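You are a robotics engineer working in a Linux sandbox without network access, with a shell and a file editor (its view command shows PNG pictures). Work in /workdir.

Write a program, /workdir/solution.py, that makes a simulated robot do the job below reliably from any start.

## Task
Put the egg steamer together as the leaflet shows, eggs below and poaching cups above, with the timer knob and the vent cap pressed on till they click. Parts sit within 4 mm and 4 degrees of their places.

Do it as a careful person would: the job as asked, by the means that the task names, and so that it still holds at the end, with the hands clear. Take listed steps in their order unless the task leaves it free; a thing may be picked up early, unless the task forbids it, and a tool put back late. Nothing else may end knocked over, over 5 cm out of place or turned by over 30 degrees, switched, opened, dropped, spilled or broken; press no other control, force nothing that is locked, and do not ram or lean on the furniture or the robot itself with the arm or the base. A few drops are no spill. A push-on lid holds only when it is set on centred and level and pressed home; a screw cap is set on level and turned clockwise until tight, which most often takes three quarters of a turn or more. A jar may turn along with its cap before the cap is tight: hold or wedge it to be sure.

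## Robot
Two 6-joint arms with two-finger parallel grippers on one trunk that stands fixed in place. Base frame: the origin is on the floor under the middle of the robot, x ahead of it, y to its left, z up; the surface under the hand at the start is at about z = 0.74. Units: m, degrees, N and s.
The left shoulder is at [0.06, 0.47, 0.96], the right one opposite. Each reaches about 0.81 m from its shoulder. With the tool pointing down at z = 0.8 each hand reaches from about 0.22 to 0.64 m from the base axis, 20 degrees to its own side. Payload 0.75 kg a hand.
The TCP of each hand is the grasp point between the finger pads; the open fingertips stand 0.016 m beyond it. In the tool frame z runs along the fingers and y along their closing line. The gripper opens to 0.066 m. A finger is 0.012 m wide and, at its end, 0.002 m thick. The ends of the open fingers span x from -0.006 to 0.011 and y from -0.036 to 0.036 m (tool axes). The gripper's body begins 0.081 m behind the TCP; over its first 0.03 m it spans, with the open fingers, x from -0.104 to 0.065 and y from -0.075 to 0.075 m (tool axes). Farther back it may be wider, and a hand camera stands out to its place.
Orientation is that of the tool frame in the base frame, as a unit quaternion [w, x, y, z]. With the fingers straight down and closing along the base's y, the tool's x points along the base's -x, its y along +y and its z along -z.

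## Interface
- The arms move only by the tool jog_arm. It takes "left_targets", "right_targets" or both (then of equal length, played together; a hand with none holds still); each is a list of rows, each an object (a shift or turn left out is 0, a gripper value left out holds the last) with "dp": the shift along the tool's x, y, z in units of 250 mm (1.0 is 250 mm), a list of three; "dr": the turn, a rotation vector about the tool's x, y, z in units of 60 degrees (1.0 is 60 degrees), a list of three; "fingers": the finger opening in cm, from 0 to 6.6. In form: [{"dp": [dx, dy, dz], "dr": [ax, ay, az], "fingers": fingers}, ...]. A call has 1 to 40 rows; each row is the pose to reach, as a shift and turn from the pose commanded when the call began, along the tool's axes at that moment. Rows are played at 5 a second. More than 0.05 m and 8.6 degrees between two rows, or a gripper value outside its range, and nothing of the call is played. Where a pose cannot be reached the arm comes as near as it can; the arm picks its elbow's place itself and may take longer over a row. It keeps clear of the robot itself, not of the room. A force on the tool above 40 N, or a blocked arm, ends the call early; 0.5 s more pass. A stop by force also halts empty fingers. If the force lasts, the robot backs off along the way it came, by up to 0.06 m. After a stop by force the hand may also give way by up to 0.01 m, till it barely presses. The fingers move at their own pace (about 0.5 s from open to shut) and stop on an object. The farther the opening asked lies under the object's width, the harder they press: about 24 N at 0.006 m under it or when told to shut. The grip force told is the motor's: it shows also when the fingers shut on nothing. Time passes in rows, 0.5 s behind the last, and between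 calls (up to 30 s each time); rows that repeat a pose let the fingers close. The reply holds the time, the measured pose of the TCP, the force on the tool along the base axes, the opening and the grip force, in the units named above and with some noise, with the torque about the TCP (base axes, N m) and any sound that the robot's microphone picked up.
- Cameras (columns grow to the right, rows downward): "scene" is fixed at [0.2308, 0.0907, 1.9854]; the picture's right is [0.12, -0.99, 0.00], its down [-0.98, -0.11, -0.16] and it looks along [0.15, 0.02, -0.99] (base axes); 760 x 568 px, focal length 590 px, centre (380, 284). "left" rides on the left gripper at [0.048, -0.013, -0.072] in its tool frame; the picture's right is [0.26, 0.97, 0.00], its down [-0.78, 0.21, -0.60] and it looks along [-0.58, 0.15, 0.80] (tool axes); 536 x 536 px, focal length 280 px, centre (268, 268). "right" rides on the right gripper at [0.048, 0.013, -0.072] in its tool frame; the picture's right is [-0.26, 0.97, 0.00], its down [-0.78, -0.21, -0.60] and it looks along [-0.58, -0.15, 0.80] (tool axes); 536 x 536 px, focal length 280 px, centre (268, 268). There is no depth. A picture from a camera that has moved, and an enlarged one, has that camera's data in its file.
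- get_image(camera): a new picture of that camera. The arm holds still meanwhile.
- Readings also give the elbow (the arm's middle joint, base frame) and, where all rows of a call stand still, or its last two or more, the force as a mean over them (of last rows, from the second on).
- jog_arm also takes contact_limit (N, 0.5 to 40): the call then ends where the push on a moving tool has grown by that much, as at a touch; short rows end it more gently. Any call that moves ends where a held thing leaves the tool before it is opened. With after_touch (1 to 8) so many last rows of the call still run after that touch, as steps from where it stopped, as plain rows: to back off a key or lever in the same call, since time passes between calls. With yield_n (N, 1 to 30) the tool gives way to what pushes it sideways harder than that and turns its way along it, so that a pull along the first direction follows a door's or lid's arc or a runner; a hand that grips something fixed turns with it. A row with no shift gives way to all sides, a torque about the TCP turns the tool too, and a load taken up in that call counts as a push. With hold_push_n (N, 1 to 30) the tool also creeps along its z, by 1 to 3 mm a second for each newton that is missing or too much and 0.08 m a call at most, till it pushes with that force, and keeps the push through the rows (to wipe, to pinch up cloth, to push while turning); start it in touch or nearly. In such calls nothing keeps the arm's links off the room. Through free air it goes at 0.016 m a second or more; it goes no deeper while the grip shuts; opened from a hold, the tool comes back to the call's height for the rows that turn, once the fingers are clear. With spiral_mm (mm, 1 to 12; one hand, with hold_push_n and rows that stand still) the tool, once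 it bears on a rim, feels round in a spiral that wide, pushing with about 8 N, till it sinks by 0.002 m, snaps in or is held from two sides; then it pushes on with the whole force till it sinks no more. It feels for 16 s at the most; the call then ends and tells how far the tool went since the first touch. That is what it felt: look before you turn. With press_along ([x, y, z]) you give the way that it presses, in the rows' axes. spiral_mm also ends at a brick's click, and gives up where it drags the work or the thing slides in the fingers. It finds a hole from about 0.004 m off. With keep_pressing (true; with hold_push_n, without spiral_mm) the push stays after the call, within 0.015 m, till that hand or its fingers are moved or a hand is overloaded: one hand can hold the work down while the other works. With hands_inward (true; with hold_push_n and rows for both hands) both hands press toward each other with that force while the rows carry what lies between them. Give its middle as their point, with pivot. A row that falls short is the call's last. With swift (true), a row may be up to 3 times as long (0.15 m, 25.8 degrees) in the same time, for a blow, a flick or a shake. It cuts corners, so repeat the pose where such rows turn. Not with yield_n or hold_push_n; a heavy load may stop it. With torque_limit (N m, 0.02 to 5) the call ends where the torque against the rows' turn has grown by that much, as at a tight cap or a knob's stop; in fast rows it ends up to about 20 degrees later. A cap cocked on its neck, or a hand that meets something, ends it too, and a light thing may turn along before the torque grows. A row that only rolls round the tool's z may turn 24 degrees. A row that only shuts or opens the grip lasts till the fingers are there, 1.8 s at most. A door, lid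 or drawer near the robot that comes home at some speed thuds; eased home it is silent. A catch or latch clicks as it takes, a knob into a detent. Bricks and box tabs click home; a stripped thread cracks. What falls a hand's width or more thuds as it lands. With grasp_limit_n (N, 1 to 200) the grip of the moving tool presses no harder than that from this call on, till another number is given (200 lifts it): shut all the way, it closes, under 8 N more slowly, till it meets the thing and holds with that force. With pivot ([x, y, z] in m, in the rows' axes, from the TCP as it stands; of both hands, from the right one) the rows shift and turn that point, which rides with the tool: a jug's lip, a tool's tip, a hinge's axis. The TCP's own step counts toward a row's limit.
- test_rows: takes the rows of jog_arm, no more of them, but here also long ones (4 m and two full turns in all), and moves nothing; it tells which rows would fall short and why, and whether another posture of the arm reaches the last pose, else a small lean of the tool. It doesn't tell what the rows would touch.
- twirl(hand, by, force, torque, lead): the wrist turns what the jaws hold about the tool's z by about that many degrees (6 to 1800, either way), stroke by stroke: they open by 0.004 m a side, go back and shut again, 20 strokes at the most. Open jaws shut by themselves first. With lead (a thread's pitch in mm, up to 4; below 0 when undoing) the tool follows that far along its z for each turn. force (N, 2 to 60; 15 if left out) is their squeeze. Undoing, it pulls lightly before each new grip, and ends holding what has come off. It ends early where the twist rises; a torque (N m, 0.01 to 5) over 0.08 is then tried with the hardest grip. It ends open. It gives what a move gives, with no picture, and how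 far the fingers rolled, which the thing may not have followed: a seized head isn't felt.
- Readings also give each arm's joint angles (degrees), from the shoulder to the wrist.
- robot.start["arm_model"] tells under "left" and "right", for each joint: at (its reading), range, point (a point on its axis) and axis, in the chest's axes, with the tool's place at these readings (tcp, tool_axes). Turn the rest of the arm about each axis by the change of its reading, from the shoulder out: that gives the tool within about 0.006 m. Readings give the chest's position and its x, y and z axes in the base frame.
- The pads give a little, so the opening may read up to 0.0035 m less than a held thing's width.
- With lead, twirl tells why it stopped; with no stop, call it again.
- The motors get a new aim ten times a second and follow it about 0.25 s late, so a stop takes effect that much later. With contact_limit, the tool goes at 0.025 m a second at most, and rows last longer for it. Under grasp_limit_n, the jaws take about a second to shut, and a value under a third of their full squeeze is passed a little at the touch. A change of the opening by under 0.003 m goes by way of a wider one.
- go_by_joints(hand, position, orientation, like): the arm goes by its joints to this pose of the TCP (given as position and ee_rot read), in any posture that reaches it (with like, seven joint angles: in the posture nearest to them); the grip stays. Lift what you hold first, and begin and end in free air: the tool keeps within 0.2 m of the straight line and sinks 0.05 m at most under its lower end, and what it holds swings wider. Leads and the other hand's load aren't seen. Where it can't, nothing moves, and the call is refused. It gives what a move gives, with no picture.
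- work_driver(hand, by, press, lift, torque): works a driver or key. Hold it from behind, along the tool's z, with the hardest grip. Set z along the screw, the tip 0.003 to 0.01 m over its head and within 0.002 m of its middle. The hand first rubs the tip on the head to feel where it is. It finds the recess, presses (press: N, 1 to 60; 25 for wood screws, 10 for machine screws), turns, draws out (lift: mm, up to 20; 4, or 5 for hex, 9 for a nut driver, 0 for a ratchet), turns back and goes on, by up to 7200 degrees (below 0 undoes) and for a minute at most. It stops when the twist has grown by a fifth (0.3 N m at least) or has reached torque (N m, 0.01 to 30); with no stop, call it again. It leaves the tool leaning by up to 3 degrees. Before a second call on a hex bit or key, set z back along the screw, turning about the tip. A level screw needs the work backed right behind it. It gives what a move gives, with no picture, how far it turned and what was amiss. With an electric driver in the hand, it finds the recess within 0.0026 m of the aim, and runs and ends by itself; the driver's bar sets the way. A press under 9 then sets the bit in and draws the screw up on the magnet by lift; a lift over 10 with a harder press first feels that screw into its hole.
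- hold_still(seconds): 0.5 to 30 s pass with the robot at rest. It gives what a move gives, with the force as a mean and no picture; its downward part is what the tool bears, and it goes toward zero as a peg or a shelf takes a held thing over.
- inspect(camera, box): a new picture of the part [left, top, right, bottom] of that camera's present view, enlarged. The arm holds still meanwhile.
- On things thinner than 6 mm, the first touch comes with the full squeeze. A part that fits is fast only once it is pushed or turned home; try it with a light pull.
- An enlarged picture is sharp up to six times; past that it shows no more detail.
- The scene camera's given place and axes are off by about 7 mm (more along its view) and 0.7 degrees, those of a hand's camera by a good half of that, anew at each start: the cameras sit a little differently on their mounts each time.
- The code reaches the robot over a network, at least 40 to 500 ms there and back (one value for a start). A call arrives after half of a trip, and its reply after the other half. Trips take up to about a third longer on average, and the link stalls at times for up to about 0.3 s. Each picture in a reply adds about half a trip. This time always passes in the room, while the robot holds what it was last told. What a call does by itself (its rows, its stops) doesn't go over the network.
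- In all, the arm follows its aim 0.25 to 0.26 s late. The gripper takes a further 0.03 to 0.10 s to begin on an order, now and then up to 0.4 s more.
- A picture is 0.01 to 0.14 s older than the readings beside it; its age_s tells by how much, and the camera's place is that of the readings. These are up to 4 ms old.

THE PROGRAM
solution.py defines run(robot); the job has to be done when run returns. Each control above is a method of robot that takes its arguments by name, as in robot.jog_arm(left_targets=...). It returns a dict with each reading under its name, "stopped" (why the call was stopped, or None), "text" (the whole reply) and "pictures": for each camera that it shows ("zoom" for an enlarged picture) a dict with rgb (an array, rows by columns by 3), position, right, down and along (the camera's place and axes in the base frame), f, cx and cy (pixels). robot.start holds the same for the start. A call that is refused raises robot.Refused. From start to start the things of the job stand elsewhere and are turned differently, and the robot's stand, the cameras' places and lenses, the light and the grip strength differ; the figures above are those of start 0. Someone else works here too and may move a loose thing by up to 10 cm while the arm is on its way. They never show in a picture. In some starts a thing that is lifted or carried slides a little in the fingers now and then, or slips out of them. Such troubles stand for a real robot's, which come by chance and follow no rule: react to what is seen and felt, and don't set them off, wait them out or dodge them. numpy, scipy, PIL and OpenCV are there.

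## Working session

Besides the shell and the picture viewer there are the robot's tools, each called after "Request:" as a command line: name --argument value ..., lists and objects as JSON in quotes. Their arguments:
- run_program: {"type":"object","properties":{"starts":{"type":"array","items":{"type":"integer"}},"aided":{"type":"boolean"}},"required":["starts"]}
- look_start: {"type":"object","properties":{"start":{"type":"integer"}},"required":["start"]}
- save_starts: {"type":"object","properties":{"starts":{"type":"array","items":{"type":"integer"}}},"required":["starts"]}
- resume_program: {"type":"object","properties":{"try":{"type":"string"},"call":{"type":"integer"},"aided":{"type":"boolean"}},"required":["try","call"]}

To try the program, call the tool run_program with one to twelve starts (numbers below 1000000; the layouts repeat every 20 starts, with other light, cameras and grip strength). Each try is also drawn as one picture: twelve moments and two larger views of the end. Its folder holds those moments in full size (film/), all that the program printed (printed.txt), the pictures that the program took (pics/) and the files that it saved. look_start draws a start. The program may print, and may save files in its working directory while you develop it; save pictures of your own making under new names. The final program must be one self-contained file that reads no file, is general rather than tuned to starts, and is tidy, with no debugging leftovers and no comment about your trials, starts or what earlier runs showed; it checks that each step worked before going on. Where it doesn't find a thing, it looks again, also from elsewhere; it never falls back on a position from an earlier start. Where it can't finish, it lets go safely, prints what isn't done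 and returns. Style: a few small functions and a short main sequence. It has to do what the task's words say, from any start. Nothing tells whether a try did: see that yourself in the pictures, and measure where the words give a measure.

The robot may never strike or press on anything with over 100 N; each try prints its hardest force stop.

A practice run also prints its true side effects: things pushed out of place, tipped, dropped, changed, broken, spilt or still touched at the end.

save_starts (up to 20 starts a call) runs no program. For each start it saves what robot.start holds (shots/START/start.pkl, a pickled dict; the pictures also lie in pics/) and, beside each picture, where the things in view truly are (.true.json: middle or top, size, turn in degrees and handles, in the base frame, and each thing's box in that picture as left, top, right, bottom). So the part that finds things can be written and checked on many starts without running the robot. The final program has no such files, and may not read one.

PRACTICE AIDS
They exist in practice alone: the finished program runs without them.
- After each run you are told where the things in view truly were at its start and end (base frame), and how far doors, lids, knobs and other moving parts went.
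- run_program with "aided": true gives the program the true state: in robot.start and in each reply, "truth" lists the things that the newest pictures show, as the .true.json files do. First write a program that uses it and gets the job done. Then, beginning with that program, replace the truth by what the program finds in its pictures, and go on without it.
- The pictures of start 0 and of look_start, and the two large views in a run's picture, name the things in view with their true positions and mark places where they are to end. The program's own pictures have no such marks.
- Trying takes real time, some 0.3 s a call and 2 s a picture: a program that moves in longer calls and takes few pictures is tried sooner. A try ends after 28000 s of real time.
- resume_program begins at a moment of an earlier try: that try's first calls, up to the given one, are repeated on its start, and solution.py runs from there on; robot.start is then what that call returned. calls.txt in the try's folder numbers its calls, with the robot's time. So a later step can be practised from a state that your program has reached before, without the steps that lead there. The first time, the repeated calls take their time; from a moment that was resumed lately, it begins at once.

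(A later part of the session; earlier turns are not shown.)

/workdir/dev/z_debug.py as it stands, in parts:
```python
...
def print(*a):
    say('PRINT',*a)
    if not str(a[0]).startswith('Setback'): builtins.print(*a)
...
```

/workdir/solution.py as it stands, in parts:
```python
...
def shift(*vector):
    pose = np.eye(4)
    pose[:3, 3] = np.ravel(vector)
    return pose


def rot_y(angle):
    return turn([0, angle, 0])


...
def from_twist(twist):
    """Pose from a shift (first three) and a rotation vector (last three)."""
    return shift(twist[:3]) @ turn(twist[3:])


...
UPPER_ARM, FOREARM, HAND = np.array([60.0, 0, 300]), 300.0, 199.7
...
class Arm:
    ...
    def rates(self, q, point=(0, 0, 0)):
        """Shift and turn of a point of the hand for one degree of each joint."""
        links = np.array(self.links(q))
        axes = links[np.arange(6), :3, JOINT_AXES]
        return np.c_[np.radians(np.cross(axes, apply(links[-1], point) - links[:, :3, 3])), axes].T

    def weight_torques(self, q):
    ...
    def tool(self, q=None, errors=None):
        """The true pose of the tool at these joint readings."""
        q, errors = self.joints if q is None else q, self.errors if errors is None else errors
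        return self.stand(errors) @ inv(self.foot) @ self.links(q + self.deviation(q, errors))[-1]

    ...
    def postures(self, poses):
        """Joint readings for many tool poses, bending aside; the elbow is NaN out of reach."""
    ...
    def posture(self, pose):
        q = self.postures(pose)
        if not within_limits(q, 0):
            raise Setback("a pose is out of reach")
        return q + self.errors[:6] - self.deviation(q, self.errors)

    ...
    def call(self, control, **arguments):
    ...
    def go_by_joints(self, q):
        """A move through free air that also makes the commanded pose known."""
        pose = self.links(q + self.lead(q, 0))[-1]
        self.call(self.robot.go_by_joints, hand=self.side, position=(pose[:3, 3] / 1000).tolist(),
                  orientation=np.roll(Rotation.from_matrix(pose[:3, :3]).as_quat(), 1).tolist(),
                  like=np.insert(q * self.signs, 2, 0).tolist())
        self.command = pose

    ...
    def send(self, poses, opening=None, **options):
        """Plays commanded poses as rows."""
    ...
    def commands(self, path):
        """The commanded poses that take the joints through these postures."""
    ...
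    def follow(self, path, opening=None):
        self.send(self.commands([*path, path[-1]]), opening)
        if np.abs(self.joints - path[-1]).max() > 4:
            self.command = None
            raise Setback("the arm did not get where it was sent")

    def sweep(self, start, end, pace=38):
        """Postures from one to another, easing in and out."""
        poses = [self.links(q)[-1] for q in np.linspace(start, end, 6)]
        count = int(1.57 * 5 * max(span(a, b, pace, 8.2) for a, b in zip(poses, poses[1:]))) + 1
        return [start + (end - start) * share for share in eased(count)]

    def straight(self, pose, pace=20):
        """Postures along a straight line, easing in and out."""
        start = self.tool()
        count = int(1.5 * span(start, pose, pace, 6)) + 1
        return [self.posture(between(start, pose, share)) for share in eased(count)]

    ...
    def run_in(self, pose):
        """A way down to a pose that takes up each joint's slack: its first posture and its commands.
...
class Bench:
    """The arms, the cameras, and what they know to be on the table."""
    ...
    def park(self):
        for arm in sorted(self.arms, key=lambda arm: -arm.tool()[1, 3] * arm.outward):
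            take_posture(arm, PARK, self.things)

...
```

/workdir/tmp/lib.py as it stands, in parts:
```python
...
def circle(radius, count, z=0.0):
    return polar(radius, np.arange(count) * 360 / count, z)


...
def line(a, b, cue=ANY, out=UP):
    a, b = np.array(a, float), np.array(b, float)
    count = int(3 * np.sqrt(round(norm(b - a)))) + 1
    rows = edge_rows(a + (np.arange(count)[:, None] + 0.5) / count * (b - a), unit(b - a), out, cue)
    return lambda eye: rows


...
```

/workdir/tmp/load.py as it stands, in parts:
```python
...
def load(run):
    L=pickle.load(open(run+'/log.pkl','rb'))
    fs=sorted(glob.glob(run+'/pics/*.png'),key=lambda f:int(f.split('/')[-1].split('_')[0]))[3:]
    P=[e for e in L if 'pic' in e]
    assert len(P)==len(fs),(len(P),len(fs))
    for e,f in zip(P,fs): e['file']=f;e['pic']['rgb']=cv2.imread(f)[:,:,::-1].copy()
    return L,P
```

Request:
run_program --starts '[22,30]' --aided true

```text
start 22: the program ran to its end; ended at 197 s after 118 calls; force stops 0; side effects: none; picture: runs/014_start22/film.png
truly, at the start (base frame, m): steamer base middle [0.53, -0.005, 0.772], turned -90.0 degrees; egg rack middle [0.338, 0.428, 0.781], turned -23.0 degrees; brown egg middle [0.424, 0.187, 0.766], turned 116.0 degrees; brown egg middle [0.298, -0.029, 0.778], turned 157.0 degrees; brown egg middle [0.327, -0.185, 0.778], turned -169.0 degrees; brown egg middle [0.433, 0.283, 0.778], turned 170.0 degrees; brown egg middle [0.406, -0.235, 0.76], turned -180.0 degrees; steam ring middle [0.557, 0.458, 0.78], turned -99.0 degrees; poaching tier middle [0.357, -0.361, 0.778], turned -90.0 degrees; poaching cup middle [0.611, 0.305, 0.765], turned -39.0 degrees; poaching cup middle [0.328, 0.253,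 0.765], turned -142.0 degrees; poaching cup middle [0.304, 0.049, 0.765], turned -90.0 degrees; poaching cup middle [0.552, 0.179, 0.755], turned -25.0 degrees; domed lid middle [0.558, -0.407, 0.796], turned 96.0 degrees; water beaker middle [0.273, -0.113, 0.78], turned 35.0 degrees; vent cap middle [0.578, -0.172, 0.748], turned -162.0 degrees
truly, at the end (base frame, m): steamer base middle [0.53, -0.005, 0.772], turned -90.0 degrees; egg rack middle [0.338, 0.428, 0.781], turned -23.0 degrees; brown egg middle [0.424, 0.187, 0.766], turned 116.0 degrees; brown egg middle [0.298, -0.029, 0.778], turned 157.0 degrees; brown egg middle [0.327, -0.185, 0.778], turned -169.0 degrees; brown egg middle [0.433, 0.283, 0.778], turned 170.0 degrees; brown egg middle [0.406, -0.235, 0.76], turned -180.0 degrees; steam ring middle [0.557, 0.458, 0.78], turned -99.0 degrees; poaching tier middle [0.357, -0.361, 0.778], turned -90.0 degrees; poaching cup middle [0.611, 0.305, 0.765], turned -39.0 degrees; poaching cup middle [0.328, 0.253, 0.765], turned -142.0 degrees; poaching cup middle [0.304, 0.049, 0.765], turned -90.0 degrees; poaching cup middle [0.552, 0.179, 0.755], turned -25.0 degrees; domed lid middle [0.558, -0.407, 0.796], turned 96.0 degrees; water beaker middle [0.273, -0.113, 0.78], turned 35.0 degrees; vent cap middle [0.578, -0.172, 0.748], turned -162.0 degrees

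start 30: the program ran to its end; ended at 199 s after 118 calls; force stops 0; side effects: none; picture: runs/014_start30/film.png
truly, at the start (base frame, m): steamer base middle [0.513, -0.008, 0.772], turned -90.0 degrees; egg rack middle [0.341, 0.357, 0.781], turned 20.0 degrees; brown egg middle [0.56, 0.17, 0.768], turned -156.0 degrees; brown egg middle [0.425, 0.162, 0.765], turned -40.0 degrees; brown egg middle [0.659, 0.039, 0.768], turned 174.0 degrees; brown egg middle [0.372, 0.007, 0.781], turned -90.0 degrees; brown egg middle [0.314, -0.219, 0.77], turned 16.0 degrees; steam ring middle [0.58, 0.311, 0.78], turned 6.0 degrees; poaching tier middle [0.367, -0.33, 0.778], turned -90.0 degrees; poaching cup middle [0.304, 0.205, 0.765], turned -90.0 degrees; poaching cup middle [0.304, 0.127, 0.765], turned -90.0 degrees; poaching cup middle [0.278, 0.034, 0.765], turned 112.0 degrees; poaching cup middle [0.261, -0.046, 0.762], turned -61.0 degrees; domed lid middle [0.563, -0.33, 0.796], turned -90.0 degrees; water beaker middle [0.376, -0.12, 0.78], turned 175.0 degrees; vent cap middle [0.521, -0.212, 0.748], turned 7.0 degrees
truly, at the end (base frame, m): steamer base middle [0.513, -0.008, 0.772], turned -90.0 degrees; egg rack middle [0.341, 0.357, 0.781], turned 20.0 degrees; brown egg middle [0.56, 0.17, 0.768], turned -156.0 degrees; brown egg middle [0.425, 0.162, 0.765], turned -40.0 degrees; brown egg middle [0.659, 0.039, 0.768], turned 174.0 degrees; brown egg middle [0.372, 0.007, 0.781], turned -90.0 degrees; brown egg middle [0.314, -0.219, 0.77], turned 16.0 degrees; steam ring middle [0.58, 0.311, 0.78], turned 6.0 degrees; poaching tier middle [0.367, -0.33, 0.778], turned -90.0 degrees; poaching cup middle [0.304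, 0.205, 0.765], turned -90.0 degrees; poaching cup middle [0.304, 0.127, 0.765], turned -90.0 degrees; poaching cup middle [0.278, 0.034, 0.765], turned 112.0 degrees; poaching cup middle [0.261, -0.046, 0.762], turned -61.0 degrees; domed lid middle [0.563, -0.33, 0.796], turned -90.0 degrees; water beaker middle [0.376, -0.12, 0.78], turned 175.0 degrees; vent cap middle [0.521, -0.212, 0.748], turned 7.0 degrees
```

```bash
cd /workdir/tmp; cat > l1.py <<'EOF'
import pickle,numpy as np,sys
np.set_printoptions(precision=2,suppress=True,linewidth=200,sign=' ',floatmode='fixed')
L=pickle.load(open('../runs/014_start22/log.pkl','rb'))
for e in L[:56]:
    print(e['tag'][:5].ljust(5),(e['miss']-e['fix']*(e['tag']!='step')).round(1),e['q']-e['qc'],e['qc'][[1,2,4]] if 'rand' in e['tag'] else '')
EOF
python l1.py
```

```text
same  [-0.80 -1.30 -1.90] [-0.24  1.08 -0.38  0.02  0.80 -0.41] 
same  [-0.90 -0.40 -0.20] [-0.17  0.45  0.53 -0.01 -0.15 -0.15] 
same  [-1.40 -1.20  0.90] [-0.21  0.20  0.80  0.09 -0.08 -0.30] 
same  [-0.50  0.00 -0.10] [-0.15  0.72 -0.00 -0.04  0.21 -0.36] 
same  [ 0.80 -0.40  0.20] [-0.29  0.84 -0.29  0.00  0.32 -0.43] 
same  [-0.10 -0.40  2.00] [-0.16  0.45  0.12 -0.18  0.23 -0.24] 
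same  [ 0.30  0.20  0.40] [-0.24  0.92 -0.49  0.12  0.52 -0.35] 
same  [ 0.80 -0.30  0.10] [-0.24  0.84 -0.29 -0.11  0.30 -0.33] 
rand  [ 1.50 -0.20  0.60] [-0.31  1.19 -1.07 -0.01  0.92 -0.36] [ 52.16  47.97  75.00]
rand  [-0.10  0.30 -0.30] [-0.23  0.89 -0.30  0.18  0.36 -0.05] [ 52.66  47.21  75.26]
rand  [-0.70  0.40 -0.50] [-0.22  1.05 -0.59  0.27  0.71 -0.28] [ 52.36  48.09  74.68]
rand  [ 0.60 -1.20  0.30] [-0.35  0.88 -0.41  0.08  0.65 -0.39] [ 52.44  47.83  74.86]
rand  [-0.40 -1.30  0.10] [-0.24  0.69 -0.01 -0.04  0.48 -0.11] [ 52.42  47.50  75.21]
rand  [-0.20 -1.90 -0.40] [-0.41  0.28  0.91  0.28 -0.36 -0.37] [ 52.23  48.23  74.67]
rand  [ 0.40 -0.20 -0.10] [-0.28  0.90 -0.37  0.12  0.42 -0.30] [ 52.22  48.21  74.70]
rand  [-1.30 -0.90 -0.30] [-0.22  0.28  0.88  0.16 -0.31 -0.38] [ 52.30  47.92  74.91]
tsame [-0.30 -1.10  0.30] [-0.29  0.46  0.42  0.12  0.02 -0.33] 
tsame [-1.10 -1.60 -1.30] [-0.26  0.42  0.80  0.08 -0.19 -0.35] 
tsame [-2.50 -3.00 -3.10] [-0.27  0.32  1.33  0.11 -0.24 -0.32] 
tsame [-0.10 -0.40  2.00] [-0.25  0.45  0.11  0.11  0.22 -0.32] 
tsame [-0.50 -0.80  0.80] [-0.26  0.46  0.32  0.11  0.12 -0.36] 
tsame [-0.20 -2.40 -0.50] [-0.38  0.43  0.62  0.09  0.01 -0.43] 
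tsame [ 0.70  0.10  2.30] [-0.27  0.64 -0.31  0.09  0.40 -0.33] 
tsame [-0.20 -1.70 -2.00] [-0.32  0.64  0.50  0.06 -0.10 -0.44] 
trand [-0.20 -0.10 -0.90] [-0.23  0.86 -0.13  0.10  0.24 -0.25] [ 52.51  47.59  75.04]
trand [-0.90 -0.30 -2.90] [-0.19  1.05 -0.12  0.09  0.29 -0.36] [ 52.20  47.91  75.03]
trand [ 0.20 -0.60 -1.10] [-0.28  0.78  0.07  0.07  0.05 -0.38] [ 52.47  47.51  75.15]
trand [-0.00 -0.70 -0.10] [-0.27  0.65  0.11  0.07  0.16 -0.33] [ 52.22  47.99  74.93]
trand [ 1.30 -0.20  0.50] [-0.32  0.93 -0.53  0.08  0.44 -0.39] [ 52.31  47.85  74.97]
trand [ 1.50 -0.60 -1.00] [-0.37  0.98 -0.35  0.07  0.21 -0.43] [ 52.24  47.98  74.91]
trand [ 0.90 -0.70  0.40] [-0.33  0.76 -0.19  0.09  0.27 -0.41] [ 52.92  47.08  75.13]
trand [-0.60 -1.40 -2.80] [-0.27  0.96  0.03  0.07  0.33 -0.33] [ 52.73  46.89  75.51]
step  [ 0.50  0.20 -1.50] [-0.25  0.90  0.15  0.08  0.23 -0.31] 
step  [ 0.40  0.10 -1.60] [-0.22  0.84  0.29  0.07  0.20 -0.28] 
step  [ 0.40  0.10 -1.80] [-0.20  0.79  0.42  0.06  0.13 -0.26] 
step  [ 0.30  0.10 -1.90] [-0.17  0.73  0.56  0.06  0.07 -0.23] 
step  [ 0.10  0.40 -1.60] [-0.12  0.64  0.69  0.07  0.02 -0.20] 
step  [ 0.10  0.50 -1.80] [-0.08  0.60  0.79  0.04 -0.07 -0.21] 
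step  [ 0.10  0.50 -1.90] [-0.10  0.67  0.66  0.05 -0.00 -0.23] 
step  [-0.00  0.60 -2.00] [-0.12  0.75  0.54  0.05  0.06 -0.25] 
step  [-0.10  0.60 -2.10] [-0.12  0.83  0.41  0.04  0.11 -0.26] 
step  [-0.10  0.30 -2.60] [-0.17  0.91  0.34  0.06  0.17 -0.30] 
step  [ 0.10  0.50 -2.60] [-0.20  0.98  0.22  0.08  0.13 -0.32] 
step  [-0.00  0.50 -2.80] [-0.21  1.06  0.10  0.09  0.19 -0.35] 
step  [-0.30  0.20 -3.00] [-0.23  1.00  0.24  0.07  0.23 -0.36] 
step  [-0.30  0.50 -1.70] [-0.23  1.05 -0.11  0.08  0.64 -0.38] 
step  [-0.20  0.50 -1.70] [-0.25  0.99  0.01  0.08  0.57 -0.40] 
step  [-0.20  0.60 -1.80] [-0.27  0.91  0.17  0.08  0.45 -0.42] 
step  [-0.20  0.70 -1.90] [-0.28  0.87  0.27  0.07  0.39 -0.37] 
step  [ 0.10  1.10 -1.70] [-0.30  0.79  0.39  0.06  0.22 -0.39] 
step  [ 0.50  1.60 -1.90] [-0.28  0.87  0.29  0.08  0.03 -0.37] 
step  [-0.30  1.10 -3.20] [-0.23  0.92  0.44  0.08  0.03 -0.30] 
step  [-0.50  0.90 -4.20] [-0.21  0.98  0.52  0.06 -0.09 -0.32] 
step  [-0.50  0.90 -4.40] [-0.18  1.08  0.37  0.06 -0.02 -0.29] 
step  [-0.60  1.00 -4.50] [-0.16  1.15  0.24  0.06  0.04 -0.27] 
step  [-0.70  0.90 -4.60] [-0.13  1.22  0.12  0.06  0.11 -0.25] 
```

```bash
cd /workdir; cat > dev/x9.py <<'EOF'
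import pickle
def run(robot):
    b=Bench(robot);L=[]
    for a in b.arms: a.go_by_joints(a.joints)
    b.park();a=b.arms[0];rng=np.random.default_rng(0)
    def rec(tag):
        a.call(robot.hold_still,seconds=0.5)
        L.append(dict(tag=tag,cmd=a.command.copy(),qc=a.postures(a.command),q=a.joints.copy(),F=a.reply['left_contact_force'],T=a.reply['left_wrist_torque'],J=a.rates(a.joints),g=a.weight_torques(a.joints)))
    q=np.array([45,53,48,-1,75,2.]);P=a.tool(q)
    a.follow(a.sweep(a.joints,q));a.go_by_joints(q)
    for k in range(4): rec('hold')
    for k in range(16): a.send([a.command]);rec('zero')
    for k in range(16): a.send([shift(.2,.2,0)@a.command]);rec('out')
    for k in range(16): a.send([shift(-.2,-.2,0)@a.command]);rec('in')
    for k in range(10): a.send([shift(-.2,.2,0)@a.command]);rec('side')
    for k in range(10): a.send([shift(0,0,-.3)@a.command]);rec('down')
    for k in range(10): a.send([a.command@rot_y(.08)]);rec('pitch')
    for k in range(6): a.go_by_joints(q);rec('joints')
    pickle.dump(L,open('log.pkl','wb'))
EOF
cat dev/[a-w]_*.py dev/x9.py > solution.py
```

```text
(no output)
```

Request:
run_program --starts '[22]' --aided true

```text
start 22: the program ran to its end; ended at 182 s after 178 calls; force stops 0; side effects: none; picture: runs/015_start22/film.png
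truly, at the start (base frame, m): steamer base middle [0.53, -0.005, 0.772], turned -90.0 degrees; egg rack middle [0.338, 0.428, 0.781], turned -23.0 degrees; brown egg middle [0.424, 0.187, 0.766], turned 116.0 degrees; brown egg middle [0.298, -0.029, 0.778], turned 157.0 degrees; brown egg middle [0.327, -0.185, 0.778], turned -169.0 degrees; brown egg middle [0.433, 0.283, 0.778], turned 170.0 degrees; brown egg middle [0.406, -0.235, 0.76], turned -180.0 degrees; steam ring middle [0.557, 0.458, 0.78], turned -99.0 degrees; poaching tier middle [0.357, -0.361, 0.778], turned -90.0 degrees; poaching cup middle [0.611, 0.305, 0.765], turned -39.0 degrees; poaching cup middle [0.328, 0.253, 0.765], turned -142.0 degrees; poaching cup middle [0.304, 0.049, 0.765], turned -90.0 degrees; poaching cup middle [0.552, 0.179, 0.755], turned -25.0 degrees; domed lid middle [0.558, -0.407, 0.796], turned 96.0 degrees; water beaker middle [0.273, -0.113, 0.78], turned 35.0 degrees; vent cap middle [0.578, -0.172, 0.748], turned -162.0 degrees
truly, at the end (base frame, m): steamer base middle [0.53, -0.005, 0.772], turned -90.0 degrees; egg rack middle [0.338, 0.428, 0.781], turned -23.0 degrees; brown egg middle [0.424, 0.187, 0.766], turned 116.0 degrees; brown egg middle [0.298, -0.029, 0.778], turned 157.0 degrees; brown egg middle [0.327, -0.185, 0.778], turned -169.0 degrees; brown egg middle [0.433, 0.283, 0.778], turned 170.0 degrees; brown egg middle [0.406, -0.235, 0.76], turned -180.0 degrees; steam ring middle [0.557, 0.458, 0.78], turned -99.0 degrees; poaching tier middle [0.357, -0.361, 0.778], turned -90.0 degrees; poaching cup middle [0.611, 0.305, 0.765], turned -39.0 degrees; poaching cup middle [0.328, 0.253, 0.765], turned -142.0 degrees; poaching cup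 middle [0.304, 0.049, 0.765], turned -90.0 degrees; poaching cup middle [0.552, 0.179, 0.755], turned -25.0 degrees; domed lid middle [0.558, -0.407, 0.796], turned 96.0 degrees; water beaker middle [0.273, -0.113, 0.78], turned 35.0 degrees; vent cap middle [0.578, -0.172, 0.748], turned -162.0 degrees
```

```bash
cd /workdir/tmp; cat > l2.py <<'EOF'
import pickle,numpy as np,sys
np.set_printoptions(precision=2,suppress=True,linewidth=200,sign=' ',floatmode='fixed')
L=pickle.load(open(f'../runs/{sys.argv[1]}/log.pkl','rb'))
GIVE = np.array([0.3, 0.17, 0.107, 0.5, 0.5, 0.5])
for e in L:
    J=e['J'];tau=np.degrees(J[:3].T@e['F'])/1000+J[3:].T@e['T']
    tgt=e['q']-GIVE*(e['g']+tau);d=tgt-e['qc'];c=J@d;s=2**-.5
    print(e['tag'][:4].ljust(4),d[[0,1,2,4]],np.array([s*(c[0]+c[1]),s*(c[1]-c[0]),c[2],s*(c[4]-c[3])]))
EOF
python l2.py 015_start22
```

```text
hold [-0.03 -0.03 -0.15  0.12] [ 0.32 -0.31  1.11 -0.07]
hold [ 0.07 -0.13 -0.18  0.15] [ 0.55  0.94  2.25 -0.16]
hold [ 0.22  0.02 -0.12  0.21] [-0.22  2.62  0.39  0.10]
hold [ 0.04 -0.18 -0.19  0.14] [ 0.74  0.61  2.82 -0.23]
zero [-0.05 -0.12 -0.17  0.19] [ 0.35 -0.54  2.14 -0.11]
zero [ 0.13 -0.14 -0.19  0.14] [ 0.67  1.64  2.44 -0.20]
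zero [ 0.03 -0.14 -0.17  0.25] [ 0.15  0.39  2.23 -0.05]
zero [ 0.10 -0.08 -0.15  0.21] [ 0.10  1.34  1.55 -0.02]
zero [ 0.07 -0.27 -0.21  0.22] [ 0.73  0.84  3.80 -0.26]
zero [ 0.12 -0.16 -0.21  0.06] [ 1.07  1.60  2.77 -0.31]
zero [ 0.17 -0.08 -0.16  0.24] [ 0.05  1.93  1.60 -0.00]
zero [ 0.03 -0.13 -0.18  0.18] [ 0.49  0.22  2.30 -0.14]
zero [ 0.08 -0.05 -0.15  0.21] [ 0.04  0.97  1.25  0.01]
zero [-0.02 -0.15 -0.19  0.17] [ 0.57 -0.23  2.52 -0.17]
zero [-0.02 -0.11 -0.13  0.22] [ 0.05 -0.25  1.81 -0.03]
zero [ 0.14 -0.18 -0.18  0.12] [ 0.76  1.56  2.80 -0.24]
zero [ 0.15 -0.19 -0.17  0.16] [ 0.64  1.82  2.87 -0.21]
zero [ 0.08 -0.16 -0.16  0.20] [ 0.33  0.84  2.43 -0.12]
zero [ 0.05 -0.20 -0.18  0.15] [ 0.71  0.53  2.99 -0.24]
zero [ 0.07 -0.24 -0.19  0.16] [ 0.78  0.82  3.42 -0.27]
out  [-0.03 -0.29  0.29  0.47] [-2.29 -0.47  1.30  0.46]
out  [ 0.06 -0.46  0.20 -0.29] [ 1.10  0.56  3.70 -0.56]
out  [ 0.14 -0.52  0.52 -0.11] [-0.84  1.61  2.50 -0.11]
out  [ 0.04 -0.79  0.26 -0.84] [ 3.44  0.36  6.87 -1.37]
out  [ 0.06 -0.76  0.41 -0.67] [ 2.12  0.63  5.67 -1.02]
out  [ 0.09 -0.97 -0.14 -0.60] [ 4.66  0.91 10.77 -1.70]
out  [-0.02 -0.92 -0.22 -0.70] [ 5.26 -0.33 10.79 -1.84]
out  [-0.07 -1.02 -0.05 -0.72] [ 4.81 -0.90 10.90 -1.80]
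out  [ 0.01 -1.07  0.01 -0.62] [ 4.27  0.11 11.11 -1.68]
out  [-0.02 -0.95  0.20 -0.59] [ 3.13 -0.25  8.82 -1.35]
out  [ 0.10 -1.08  0.37 -0.59] [ 2.60  1.11  9.17 -1.29]
out  [ 0.03 -1.18  0.52 -0.75] [ 2.75  0.28  9.48 -1.42]
out  [ 0.00 -1.30  0.51 -0.99] [ 3.86 -0.06 10.84 -1.78]
out  [ 0.17 -1.03 -0.12 -0.74] [ 5.21  1.93 11.50 -1.90]
out  [ 0.13 -0.91 -0.30 -0.64] [ 5.37  1.63 11.16 -1.85]
out  [ 0.02 -0.88 -0.04 -0.50] [ 3.70  0.26  9.38 -1.42]
in   [ 0.03 -0.65 -0.11 -0.08] [ 2.11  0.31  7.35 -0.85]
in   [ 0.01 -0.53 -0.33  0.02] [ 2.41  0.01  7.27 -0.84]
in   [ 0.12 -0.40 -0.33  0.67] [-0.08  1.47  5.74 -0.07]
in   [-0.05 -0.35 -0.42  0.70] [ 0.11 -0.60  5.74 -0.08]
in   [-0.08 -0.09 -0.08  0.81] [-2.27 -0.87  1.12  0.63]
in   [-0.06 -0.10 -0.33  0.67] [-0.70 -0.65  2.63  0.24]
in   [-0.17 -0.09 -0.30  0.85] [-1.45 -1.90  2.40  0.45]
in   [-0.15  0.04 -0.48  0.82] [-0.84 -1.70  2.04  0.37]
in   [-0.03  0.17 -0.53  1.03] [-1.62 -0.31  0.87  0.66]
in   [-0.10  0.19 -0.35  1.00] [-2.33 -1.18 -0.25  0.83]
in   [ 0.16  0.25 -0.25  0.84] [-2.35  2.01 -1.44  0.84]
in   [-0.03  0.18 -0.40  0.86] [-1.61 -0.35  0.12  0.64]
in   [-0.04  0.38 -0.50  0.91] [-1.79 -0.47 -1.41  0.79]
in   [ 0.01  0.36 -0.76  0.76] [-0.09  0.15  0.19  0.37]
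in   [ 0.05  0.54 -0.73  1.21] [-2.11  0.65 -1.86  1.01]
in   [ 0.19  0.58 -0.92  1.22] [-1.40  2.31 -1.26  0.88]
side [ 0.04  0.49 -0.62  1.18] [-2.42  0.43 -1.94  1.05]
side [ 0.01  0.43 -0.53  1.09] [-2.35  0.15 -1.78  0.98]
side [ 0.03  0.46 -0.14  0.99] [-3.84  0.69 -4.22  1.31]
side [ 0.15  0.39 -0.13  0.76] [-2.91  2.06 -3.47  1.02]
side [-0.21  0.35 -0.12  0.82] [-3.11 -2.24 -3.13  1.06]
side [-0.22  0.26 -0.11  0.59] [-2.13 -2.30 -2.19  0.74]
side [-0.20  0.20 -0.09  0.59] [-2.10 -2.00 -1.74  0.70]
side [-0.20  0.07 -0.34  0.16] [ 0.82 -1.90  1.09 -0.12]
side [ 0.12  0.08 -0.32  0.25] [ 0.40  1.80  0.87  0.01]
side [-0.26  0.17 -0.09  0.55] [-1.89 -2.55 -1.39  0.63]
down [-0.17  0.08 -0.13  0.50] [-1.34 -1.56 -0.28  0.45]
down [-0.26  0.14 -0.11  0.52] [-1.66 -2.59 -0.98  0.55]
down [-0.13  0.06 -0.21  0.40] [-0.59 -1.08  0.43  0.25]
down [-0.25  0.06 -0.13  0.59] [-1.62 -2.55 -0.11  0.52]
down [-0.01  0.07 -0.18  0.48] [-1.03  0.29  0.11  0.37]
down [-0.06  0.02 -0.22  0.51] [-0.85 -0.38  0.81  0.31]
down [ 0.11 -0.23 -0.54 -0.07] [ 3.17  1.64  5.29 -0.85]
down [-0.01 -0.15 -0.54 -0.01] [ 2.77  0.11  4.48 -0.71]
down [ 0.01 -0.00 -0.39  0.49] [ 0.06  0.41  2.00  0.09]
down [-0.15  0.01 -0.43  0.46] [ 0.28 -1.55  2.12  0.04]
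pitc [ 0.01 -0.17 -0.30  0.26] [ 0.81  0.42  3.32 -0.22]
pitc [-0.12 -0.28  0.03  0.16] [-0.11 -1.20  2.68 -0.09]
pitc [-0.20 -0.61 -0.24 -0.45] [ 3.92 -2.27  7.56 -1.29]
pitc [-0.03 -0.63 -0.10 -0.48] [ 3.48 -0.26  7.10 -1.21]
pitc [-0.13 -0.70 -0.06 -0.75] [ 4.37 -1.41  7.66 -1.51]
pitc [-0.02 -0.71  0.26 -0.30] [ 1.39 -0.11  5.89 -0.75]
pitc [ 0.03 -0.87  0.21 -0.85] [ 3.89  0.30  7.94 -1.51]
pitc [ 0.12 -0.78 -0.57 -0.36] [ 5.38  1.33 11.14 -1.72]
pitc [ 0.02 -0.79 -0.43 -0.45] [ 5.08  0.03 10.46 -1.67]
pitc [-0.08 -0.80 -0.20 -0.39] [ 3.89 -1.14  9.38 -1.40]
join [ 0.21  0.41 -0.49  1.22] [-2.95  1.99 -1.86  1.14]
join [ 0.33  0.28 -0.56  1.05] [-1.78  3.49 -0.11  0.77]
join [ 0.11  0.23 -0.58  1.00] [-1.40  0.76  0.58  0.64]
join [ 0.30  0.31 -0.44  0.89] [-1.80  2.90 -1.01  0.75]
join [ 0.28  0.22 -0.45  0.95] [-1.75  2.65 -0.07  0.71]
join [ 0.25  0.21 -0.49  0.76] [-0.91  2.29  0.33  0.47]
```

```bash
cd /workdir/tmp; cat > l2.py <<'EOF'
import pickle,numpy as np,sys
import cv2
L=pickle.load(open(f'../runs/{sys.argv[1]}/log.pkl','rb'))
GIVE = np.array([0.3, 0.17, 0.107, 0.5, 0.5, 0.5])
Q=np.array([e['q'] for e in L]);C=np.array([e['qc'] for e in L])
T=np.array([GIVE*(np.degrees(e['J'][:3].T@e['F'])/1000+e['J'][3:].T@e['T']) for e in L]);G=np.array([GIVE*e['g'] for e in L])
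im=np.full((4*230,1000,3),255,np.uint8);w=980/len(L)
for r,j in enumerate((0,1,2,4)):
    for v in np.arange(-1.5,1.6,.5): cv2.line(im,(0,int(r*230+115-v*70)),(1000,int(r*230+115-v*70)),(220,220,220))
    m=C[:,j].mean()
    for y,col in ((C[:,j]-m,(0,0,0)),(Q[:,j]-G[:,j]-m,(0,0,255)),(T[:,j],(255,0,0))):
        P=np.int32(np.c_[10+w*np.arange(len(y)),r*230+115-70*y]);cv2.polylines(im,[P],False,col,1,cv2.LINE_AA)
        for p in P: cv2.circle(im,tuple(map(int,p)),2,col,-1)
    cv2.putText(im,'q%d'%j,(5,r*230+30),0,.6,(0,0,0))
for i,e in enumerate(L):
    if i==0 or e['tag']!=L[i-1]['tag']: cv2.line(im,(int(10+w*(i-.5)),0),(int(10+w*(i-.5)),920),(0,180,0));cv2.putText(im,e['tag'],(int(10+w*i),12),0,.45,(0,0,0))
cv2.imwrite('m.png',im)
EOF
rm -f m.png; python l2.py 015_start22
```

```text
(no output)
```

View /workdir/tmp/m.png

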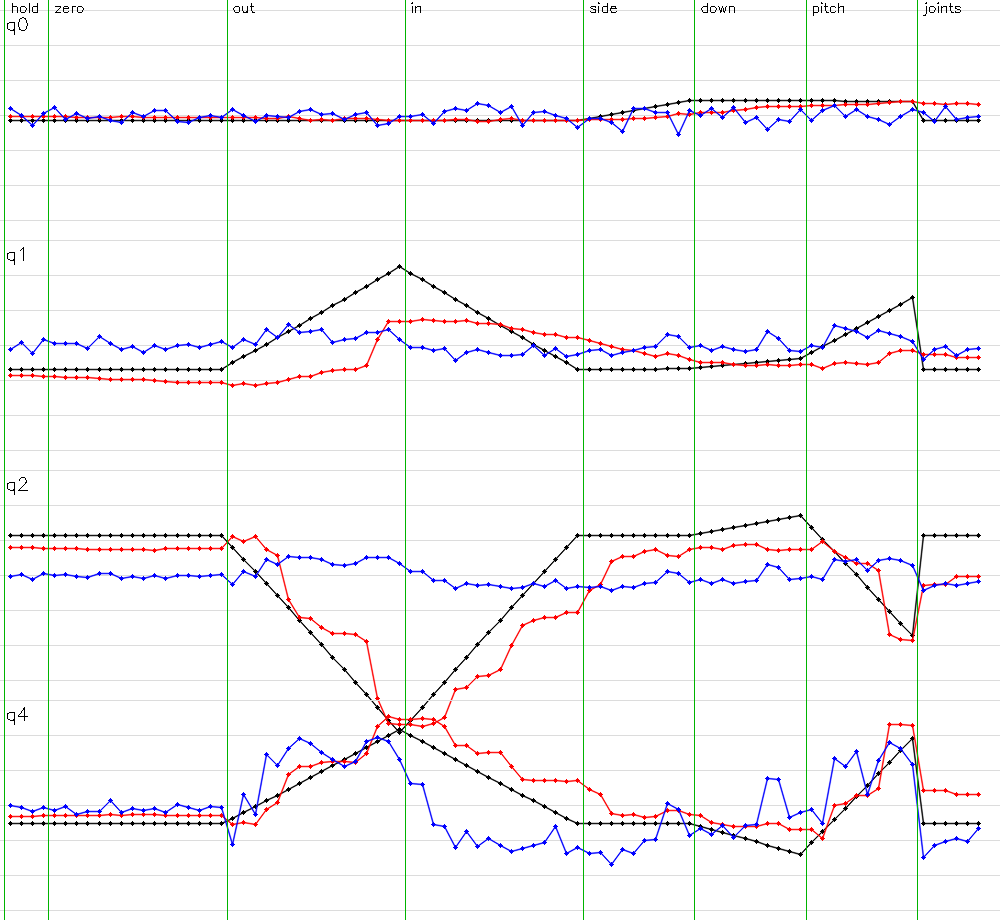

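```bash
cd /workdir; cat > dev/x9.py <<'EOF'
import pickle
def run(robot):
    b=Bench(robot);L=[]
    for a in b.arms: a.go_by_joints(a.joints)
    b.park();a=b.arms[0];rng=np.random.default_rng(0)
    def rec(tag): L.append(dict(tag=tag,cmd=a.command.copy(),qc=a.postures(a.command),q=a.joints.copy(),miss=(a.tool()-a.command)[:3,3]))
    def gbj(T):
        a.call(robot.go_by_joints,hand='left',position=(T[:3,3]/1000).tolist(),orientation=np.roll(Rotation.from_matrix(T[:3,:3]).as_quat(),1).tolist(),like=np.insert(a.postures(T)*a.signs,2,0).tolist());a.command=T
    q=np.array([45,53,48,-1,75,2.]);P=a.tool(q);B=shift(a.rates(q,(0,0,-HAND))[:3]@[-1,-2,-2,0,0,0]);b=B[:3,3]
    a.follow(a.sweep(a.joints,q))
    V=dict(one=lambda T:a.send([T]),hold=lambda T:a.send([T]*5),eased=lambda T:a.send([shift(b*s)@T for s in(.7,.4,.2,.06,0,0)]),contact=lambda T:a.send([T],contact_limit=40),gbj=gbj,yiel=lambda T:a.send([T],yield_n=30),swift=lambda T:a.send([T],swift=True))
    for tag,f in V.items():
        for k in range(11):
            T=shift(rng.uniform(-1.5,1.5,3)*(k>3))@P
            try: gbj(B@T);f(T);rec(tag)
            except Setback as e: print(tag,e)
    pickle.dump(L,open('log.pkl','wb'))
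EOF
cat dev/[a-w]_*.py dev/x9.py > solution.py
cat > tmp/l1.py <<'EOF'
import pickle,numpy as np,sys
np.set_printoptions(precision=2,suppress=True,linewidth=200,sign=' ',floatmode='fixed')
L=pickle.load(open(f'/workdir/runs/{sys.argv[1]}/log.pkl','rb'));s=2**-.5
for tag in dict.fromkeys(e['tag'] for e in L):
    E=[e for e in L if e['tag']==tag];D=np.array([e['q']-e['qc'] for e in E]);M=np.array([e['miss'] for e in E])@np.array([[s,s,0],[-s,s,0],[0,0,1]]).T
    print(tag,'sd',M.std(0),D.std(0));[print('   ',j,' '.join('%4.0f'%x for x in 100*D[:,j])) for j in (1,2,4)]
EOF
```

```text
(no output)
```

Request:
run_program --starts '[22]' --aided true

```text
start 22: the program ran to its end; ended at 180 s after 159 calls; force stops 0; side effects: none; picture: runs/016_start22/film.png
truly, at the start (base frame, m): steamer base middle [0.53, -0.005, 0.772], turned -90.0 degrees; egg rack middle [0.338, 0.428, 0.781], turned -23.0 degrees; brown egg middle [0.424, 0.187, 0.766], turned 116.0 degrees; brown egg middle [0.298, -0.029, 0.778], turned 157.0 degrees; brown egg middle [0.327, -0.185, 0.778], turned -169.0 degrees; brown egg middle [0.433, 0.283, 0.778], turned 170.0 degrees; brown egg middle [0.406, -0.235, 0.76], turned -180.0 degrees; steam ring middle [0.557, 0.458, 0.78], turned -99.0 degrees; poaching tier middle [0.357, -0.361, 0.778], turned -90.0 degrees; poaching cup middle [0.611, 0.305, 0.765], turned -39.0 degrees; poaching cup middle [0.328, 0.253, 0.765], turned -142.0 degrees; poaching cup middle [0.304, 0.049, 0.765], turned -90.0 degrees; poaching cup middle [0.552, 0.179, 0.755], turned -25.0 degrees; domed lid middle [0.558, -0.407, 0.796], turned 96.0 degrees; water beaker middle [0.273, -0.113, 0.78], turned 35.0 degrees; vent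 cap middle [0.578, -0.172, 0.748], turned -162.0 degrees
truly, at the end (base frame, m): steamer base middle [0.53, -0.005, 0.772], turned -90.0 degrees; egg rack middle [0.338, 0.428, 0.781], turned -23.0 degrees; brown egg middle [0.424, 0.187, 0.766], turned 116.0 degrees; brown egg middle [0.298, -0.029, 0.778], turned 157.0 degrees; brown egg middle [0.327, -0.185, 0.778], turned -169.0 degrees; brown egg middle [0.433, 0.283, 0.778], turned 170.0 degrees; brown egg middle [0.406, -0.235, 0.76], turned -180.0 degrees; steam ring middle [0.557, 0.458, 0.78], turned -99.0 degrees; poaching tier middle [0.357, -0.361, 0.778], turned -90.0 degrees; poaching cup middle [0.611, 0.305, 0.765], turned -39.0 degrees; poaching cup middle [0.328, 0.253, 0.765], turned -142.0 degrees; poaching cup middle [0.304, 0.049, 0.765], turned -90.0 degrees; poaching cup middle [0.552, 0.179, 0.755], turned -25.0 degrees; domed lid middle [0.558, -0.407, 0.796], turned 96.0 degrees; water beaker middle [0.273, -0.113, 0.78], turned 35.0 degrees; vent cap middle [0.578, -0.172, 0.748], turned -162.0 degrees
```

```bash
cd /workdir/tmp; python l1.py 016_start22
```

```text
one sd [ 1.29  1.43  0.64] [ 0.14  0.37  0.73  0.01  0.35  0.12]
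    1   16   17   77   76  116   62   67  153   61   59   49
    2   81  110  -49  -19  -89   -5   -7 -171    4   22   14
    4   -9  -11   72   32   69   38   26  116   31   16   22
hold sd [ 2.32  1.58  2.25] [ 0.16  0.40  1.05  0.01  0.48  0.13]
    1  118  129  107   56   45   50   40   53  160   44  101
    2  -99 -117  -60   20  158  106   44  125 -155   90  -89
    4   71   82   40   11  -42  -28    2  -28   98    2   81
eased sd [ 0.78  0.68  0.68] [ 0.07  0.17  0.31  0.01  0.12  0.07]
    1   69   70   80   76   60   72  110   95   48   57   55
    2    1   11  -20   -9   29   -9  -79  -20   35   38    5
    4   40   19   28   25   13   37   59   20   18   29   27
contact sd [ 0.78  1.08  1.15] [ 0.11  0.24  0.55  0.01  0.36  0.11]
    1   47   41   44   40   44   46   53   89   49   25  112
    2   41   92   30   82   17   25   17  -79   33   87  -75
    4   12  -30   13  -20   26   17   25   82   13  -22   88
gbj sd [ 0.19  0.15  0.33] [ 0.01  0.08  0.12  0.02  0.07  0.04]
    1   58   59   55   71   70   70   69   57   81   55   70
    2    2    0   -1  -16  -18  -20  -28    4  -31    1  -14
    4   31   29   31   32   43   45   46   25   43   29   41
yiel sd [ 0.23  0.33  0.37] [ 0.03  0.08  0.13  0.01  0.07  0.04]
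    1   62   61   66   67   64   56   81   74   80   58   60
    2   -6    1  -19  -17  -18    7  -27  -27  -38    0  -16
    4   35   29   41   45   49   28   42   50   45   32   44
swift sd [ 1.07  1.67  1.72] [ 0.16  0.34  0.76  0.01  0.52  0.14]
    1   92  157   58   57   65   58   45   18   55   42   82
    2  -97 -181  -50   14  -23   85   64   70   18   40  -35
    4  103  161   90   34   50  -11  -21    6   34    8   46
```

```bash
cd /workdir; cat > dev/x9.py <<'EOF'
import pickle
def run(robot):
    b=Bench(robot);L=[]
    for a in b.arms: a.go_by_joints(a.joints)
    b.park();a=b.arms[0];rng=np.random.default_rng(0)
    def rec(tag,P): L.append(dict(tag=tag,cmd=a.command.copy(),qc=a.postures(a.command),q=a.joints.copy(),miss=(a.tool()-P)[:3,3],t=a.reply['time'],text=a.reply['text'],goal=a.posture(P)))
    for n,q in enumerate(([45,53,48,-1,75,2],[45,58,32,7,66,64],[45,25,105,-9,40,30])):
        q=np.array(q,float);P0=a.tool(q)
        a.follow(a.sweep(a.joints,a.posture(shift(0,0,16)@P0)))
        for k in range(10):
            P=P0@from_twist(rng.uniform(-1,1,6)*[2,2,2,.7,.7,.7])
            first,poses=a.run_in(P)
            a.send(a.commands(a.straight(a.tool(first),12))+poses,yield_n=30);rec('land%d'%n,P)
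            a.send([shift(0,0,-z)@a.command for z in(4,8,12,12)],yield_n=30);rec('sink%d'%n,shift(0,0,-12)@P)
        for k in range(10):
            P=P0@from_twist(rng.uniform(-1,1,6)*[2,2,2,.7,.7,.7])
            a.send(a.commands(a.straight(shift(0,0,16)@P,12)),yield_n=30);rec('up%d'%n,shift(0,0,16)@P)
            p=a.straight(P,6);a.send(a.commands(p+p[-1:]),yield_n=30);rec('down%d'%n,P)
        if n==0:
            for k in range(24):
                d=shift(np.array([.35,.35,0])*(1 if k<12 else -1));P=d@P;a.send([d@a.command],yield_n=30);rec('step',P)
    pickle.dump(L,open('log.pkl','wb'))
EOF
cat dev/[a-w]_*.py dev/x9.py > solution.py
cat > tmp/l1.py <<'EOF'
import pickle,numpy as np,sys
np.set_printoptions(precision=2,suppress=True,linewidth=200,sign=' ',floatmode='fixed')
L=pickle.load(open(f'/workdir/runs/{sys.argv[1]}/log.pkl','rb'));s=2**-.5
for a,e in zip(L[:1]+L,L): e['dt']=e['t']-a['t']
for tag in dict.fromkeys(e['tag'] for e in L):
    E=[e for e in L if e['tag']==tag];D=np.array([e['q']-e['goal'] for e in E]);M=np.array([e['miss'] for e in E])@np.array([[s,s,0],[-s,s,0],[0,0,1]]).T
    print(tag.ljust(5),M.mean(0),M.std(0),D.mean(0),D.std(0),'%.1f'%np.median([e['dt'] for e in E]))
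    if tag=='step': D=np.array([e['q']-e['qc'] for e in E]);[print('   ',j,' '.join('%3.0f'%x for x in 100*D[:,j])) for j in (1,2,4)]
print([l[:200] for l in L[1]['text'].split('\n') if not l.startswith(('left_','right_'))])
EOF
```

```text
(no output)
```

Request:
run_program --starts '[22]' --aided true

```text
start 22: the program ran to its end; ended at 239 s after 151 calls; force stops 0; side effects: none; picture: runs/017_start22/film.png
truly, at the start (base frame, m): steamer base middle [0.53, -0.005, 0.772], turned -90.0 degrees; egg rack middle [0.338, 0.428, 0.781], turned -23.0 degrees; brown egg middle [0.424, 0.187, 0.766], turned 116.0 degrees; brown egg middle [0.298, -0.029, 0.778], turned 157.0 degrees; brown egg middle [0.327, -0.185, 0.778], turned -169.0 degrees; brown egg middle [0.433, 0.283, 0.778], turned 170.0 degrees; brown egg middle [0.406, -0.235, 0.76], turned -180.0 degrees; steam ring middle [0.557, 0.458, 0.78], turned -99.0 degrees; poaching tier middle [0.357, -0.361, 0.778], turned -90.0 degrees; poaching cup middle [0.611, 0.305, 0.765], turned -39.0 degrees; poaching cup middle [0.328, 0.253, 0.765], turned -142.0 degrees; poaching cup middle [0.304, 0.049, 0.765], turned -90.0 degrees; poaching cup middle [0.552, 0.179, 0.755], turned -25.0 degrees; domed lid middle [0.558, -0.407, 0.796], turned 96.0 degrees; water beaker middle [0.273, -0.113, 0.78], turned 35.0 degrees; vent cap middle [0.578, -0.172, 0.748], turned -162.0 degrees
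truly, at the end (base frame, m): steamer base middle [0.53, -0.005, 0.772], turned -90.0 degrees; egg rack middle [0.338, 0.428, 0.781], turned -23.0 degrees; brown egg middle [0.424, 0.187, 0.766], turned 116.0 degrees; brown egg middle [0.298, -0.029, 0.778], turned 157.0 degrees; brown egg middle [0.327, -0.185, 0.778], turned -169.0 degrees; brown egg middle [0.433, 0.283, 0.778], turned 170.0 degrees; brown egg middle [0.406, -0.235, 0.76], turned -180.0 degrees; steam ring middle [0.557, 0.458, 0.78], turned -99.0 degrees; poaching tier middle [0.357, -0.361, 0.778], turned -90.0 degrees; poaching cup middle [0.611, 0.305, 0.765], turned -39.0 degrees; poaching cup middle [0.328, 0.253, 0.765], turned -142.0 degrees; poaching cup middle [0.304, 0.049, 0.765], turned -90.0 degrees; poaching cup middle [0.552, 0.179, 0.755], turned -25.0 degrees; domed lid middle [0.558, -0.407, 0.796], turned 96.0 degrees; water beaker middle [0.273, -0.113, 0.78], turned 35.0 degrees; vent cap middle [0.578, -0.172, 0.748], turned -162.0 degrees
```

```bash
cd /workdir/tmp; python l1.py 017_start22
```

```text
land0 [-1.21 -0.10  0.14] [ 0.25  0.30  0.55] [ 0.01 -0.32  0.59 -0.08 -0.21  0.06] [ 0.05  0.13  0.18  0.09  0.17  0.11] 2.2
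sink0 [-1.29  0.03  0.29] [ 0.31  0.28  0.39] [ 0.04 -0.36  0.65 -0.10 -0.24  0.12] [ 0.06  0.14  0.28  0.10  0.23  0.15] 1.4
up0   [-0.79  0.46  0.74] [ 0.58  0.62  1.26] [ 0.04 -0.35  0.53  0.00 -0.24  0.08] [ 0.06  0.16  0.28  0.13  0.22  0.20] 1.2
down0 [-1.62  0.34 -0.68] [ 0.61  0.60  1.38] [ 0.04 -0.32  0.75 -0.01 -0.30  0.04] [ 0.04  0.20  0.35  0.10  0.27  0.13] 1.8
step  [-3.93  0.65 -6.45] [ 0.92  0.10  3.57] [ 0.02 -0.23  1.69  0.12 -0.89 -0.10] [ 0.01  0.59  0.56  0.02  0.16  0.03] 0.8
    1   3  11   6  -7  10  -3   1  -3  20   4  13  -0  16  33  50  64  80  97 106 121 137 149 163 174
    2 162 191 209 233 209 222 224 226 197 219 190 216 183 151 119  95 114  83 102  93 111  87  91  80
    4 -73 -70 -78 -90 -85 -89 -93 -90 -77 -81 -68 -82 -67 -60 -45 -48 -63 -49 -55 -48 -66 -53 -52 -42
land1 [-1.09 -0.10 -0.96] [ 0.52  0.49  1.84] [-0.03 -0.37  0.88  0.08 -0.38 -0.05] [ 0.05  0.24  0.33  0.15  0.30  0.14] 2.4
sink1 [-0.82 -0.41 -0.20] [ 0.23  0.41  0.55] [-0.02 -0.36  0.73 -0.05 -0.35  0.22] [ 0.04  0.15  0.32  0.15  0.24  0.14] 1.4
up1   [-0.38  0.07 -0.28] [ 0.62  0.41  3.32] [ 0.01 -0.19  0.41 -0.01 -0.19 -0.03] [ 0.04  0.31  0.59  0.17  0.36  0.19] 1.2
down1 [-0.51  0.36  0.93] [ 0.24  0.66  1.50] [-0.00 -0.26  0.34  0.12 -0.07 -0.16] [ 0.03  0.23  0.63  0.18  0.49  0.18] 1.8
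land2 [-1.21  0.19 -1.13] [ 0.29  0.18  0.27] [ 0.02 -0.02  0.32 -0.04 -0.26  0.07] [ 0.06  0.07  0.10  0.19  0.18  0.18] 2.2
sink2 [-1.28  0.24 -1.14] [ 0.43  0.26  0.17] [ 0.03 -0.01  0.30 -0.04 -0.22  0.06] [ 0.06  0.07  0.14  0.18  0.20  0.17] 1.4
up2   [-0.68  0.57 -0.78] [ 0.68  0.29  0.50] [ 0.06  0.01  0.16  0.02 -0.12  0.08] [ 0.05  0.06  0.17  0.15  0.23  0.23] 1.2
down2 [-1.63 -0.02 -1.62] [ 0.45  0.44  0.51] [ 0.03 -0.00  0.40 -0.16 -0.31  0.20] [ 0.03  0.09  0.13  0.17  0.19  0.27] 1.6
['time: 19.4', "left joints allow a turn about the tool's z of: [170.0, -170.0]", 'chest position: [0.0001, -0.0002, 0.9601]', 'chest axes: [[1.0, 0.0, 0.0], [0.0, 1.0, 0.0], [0.0, 0.0, 1.0]]']
```

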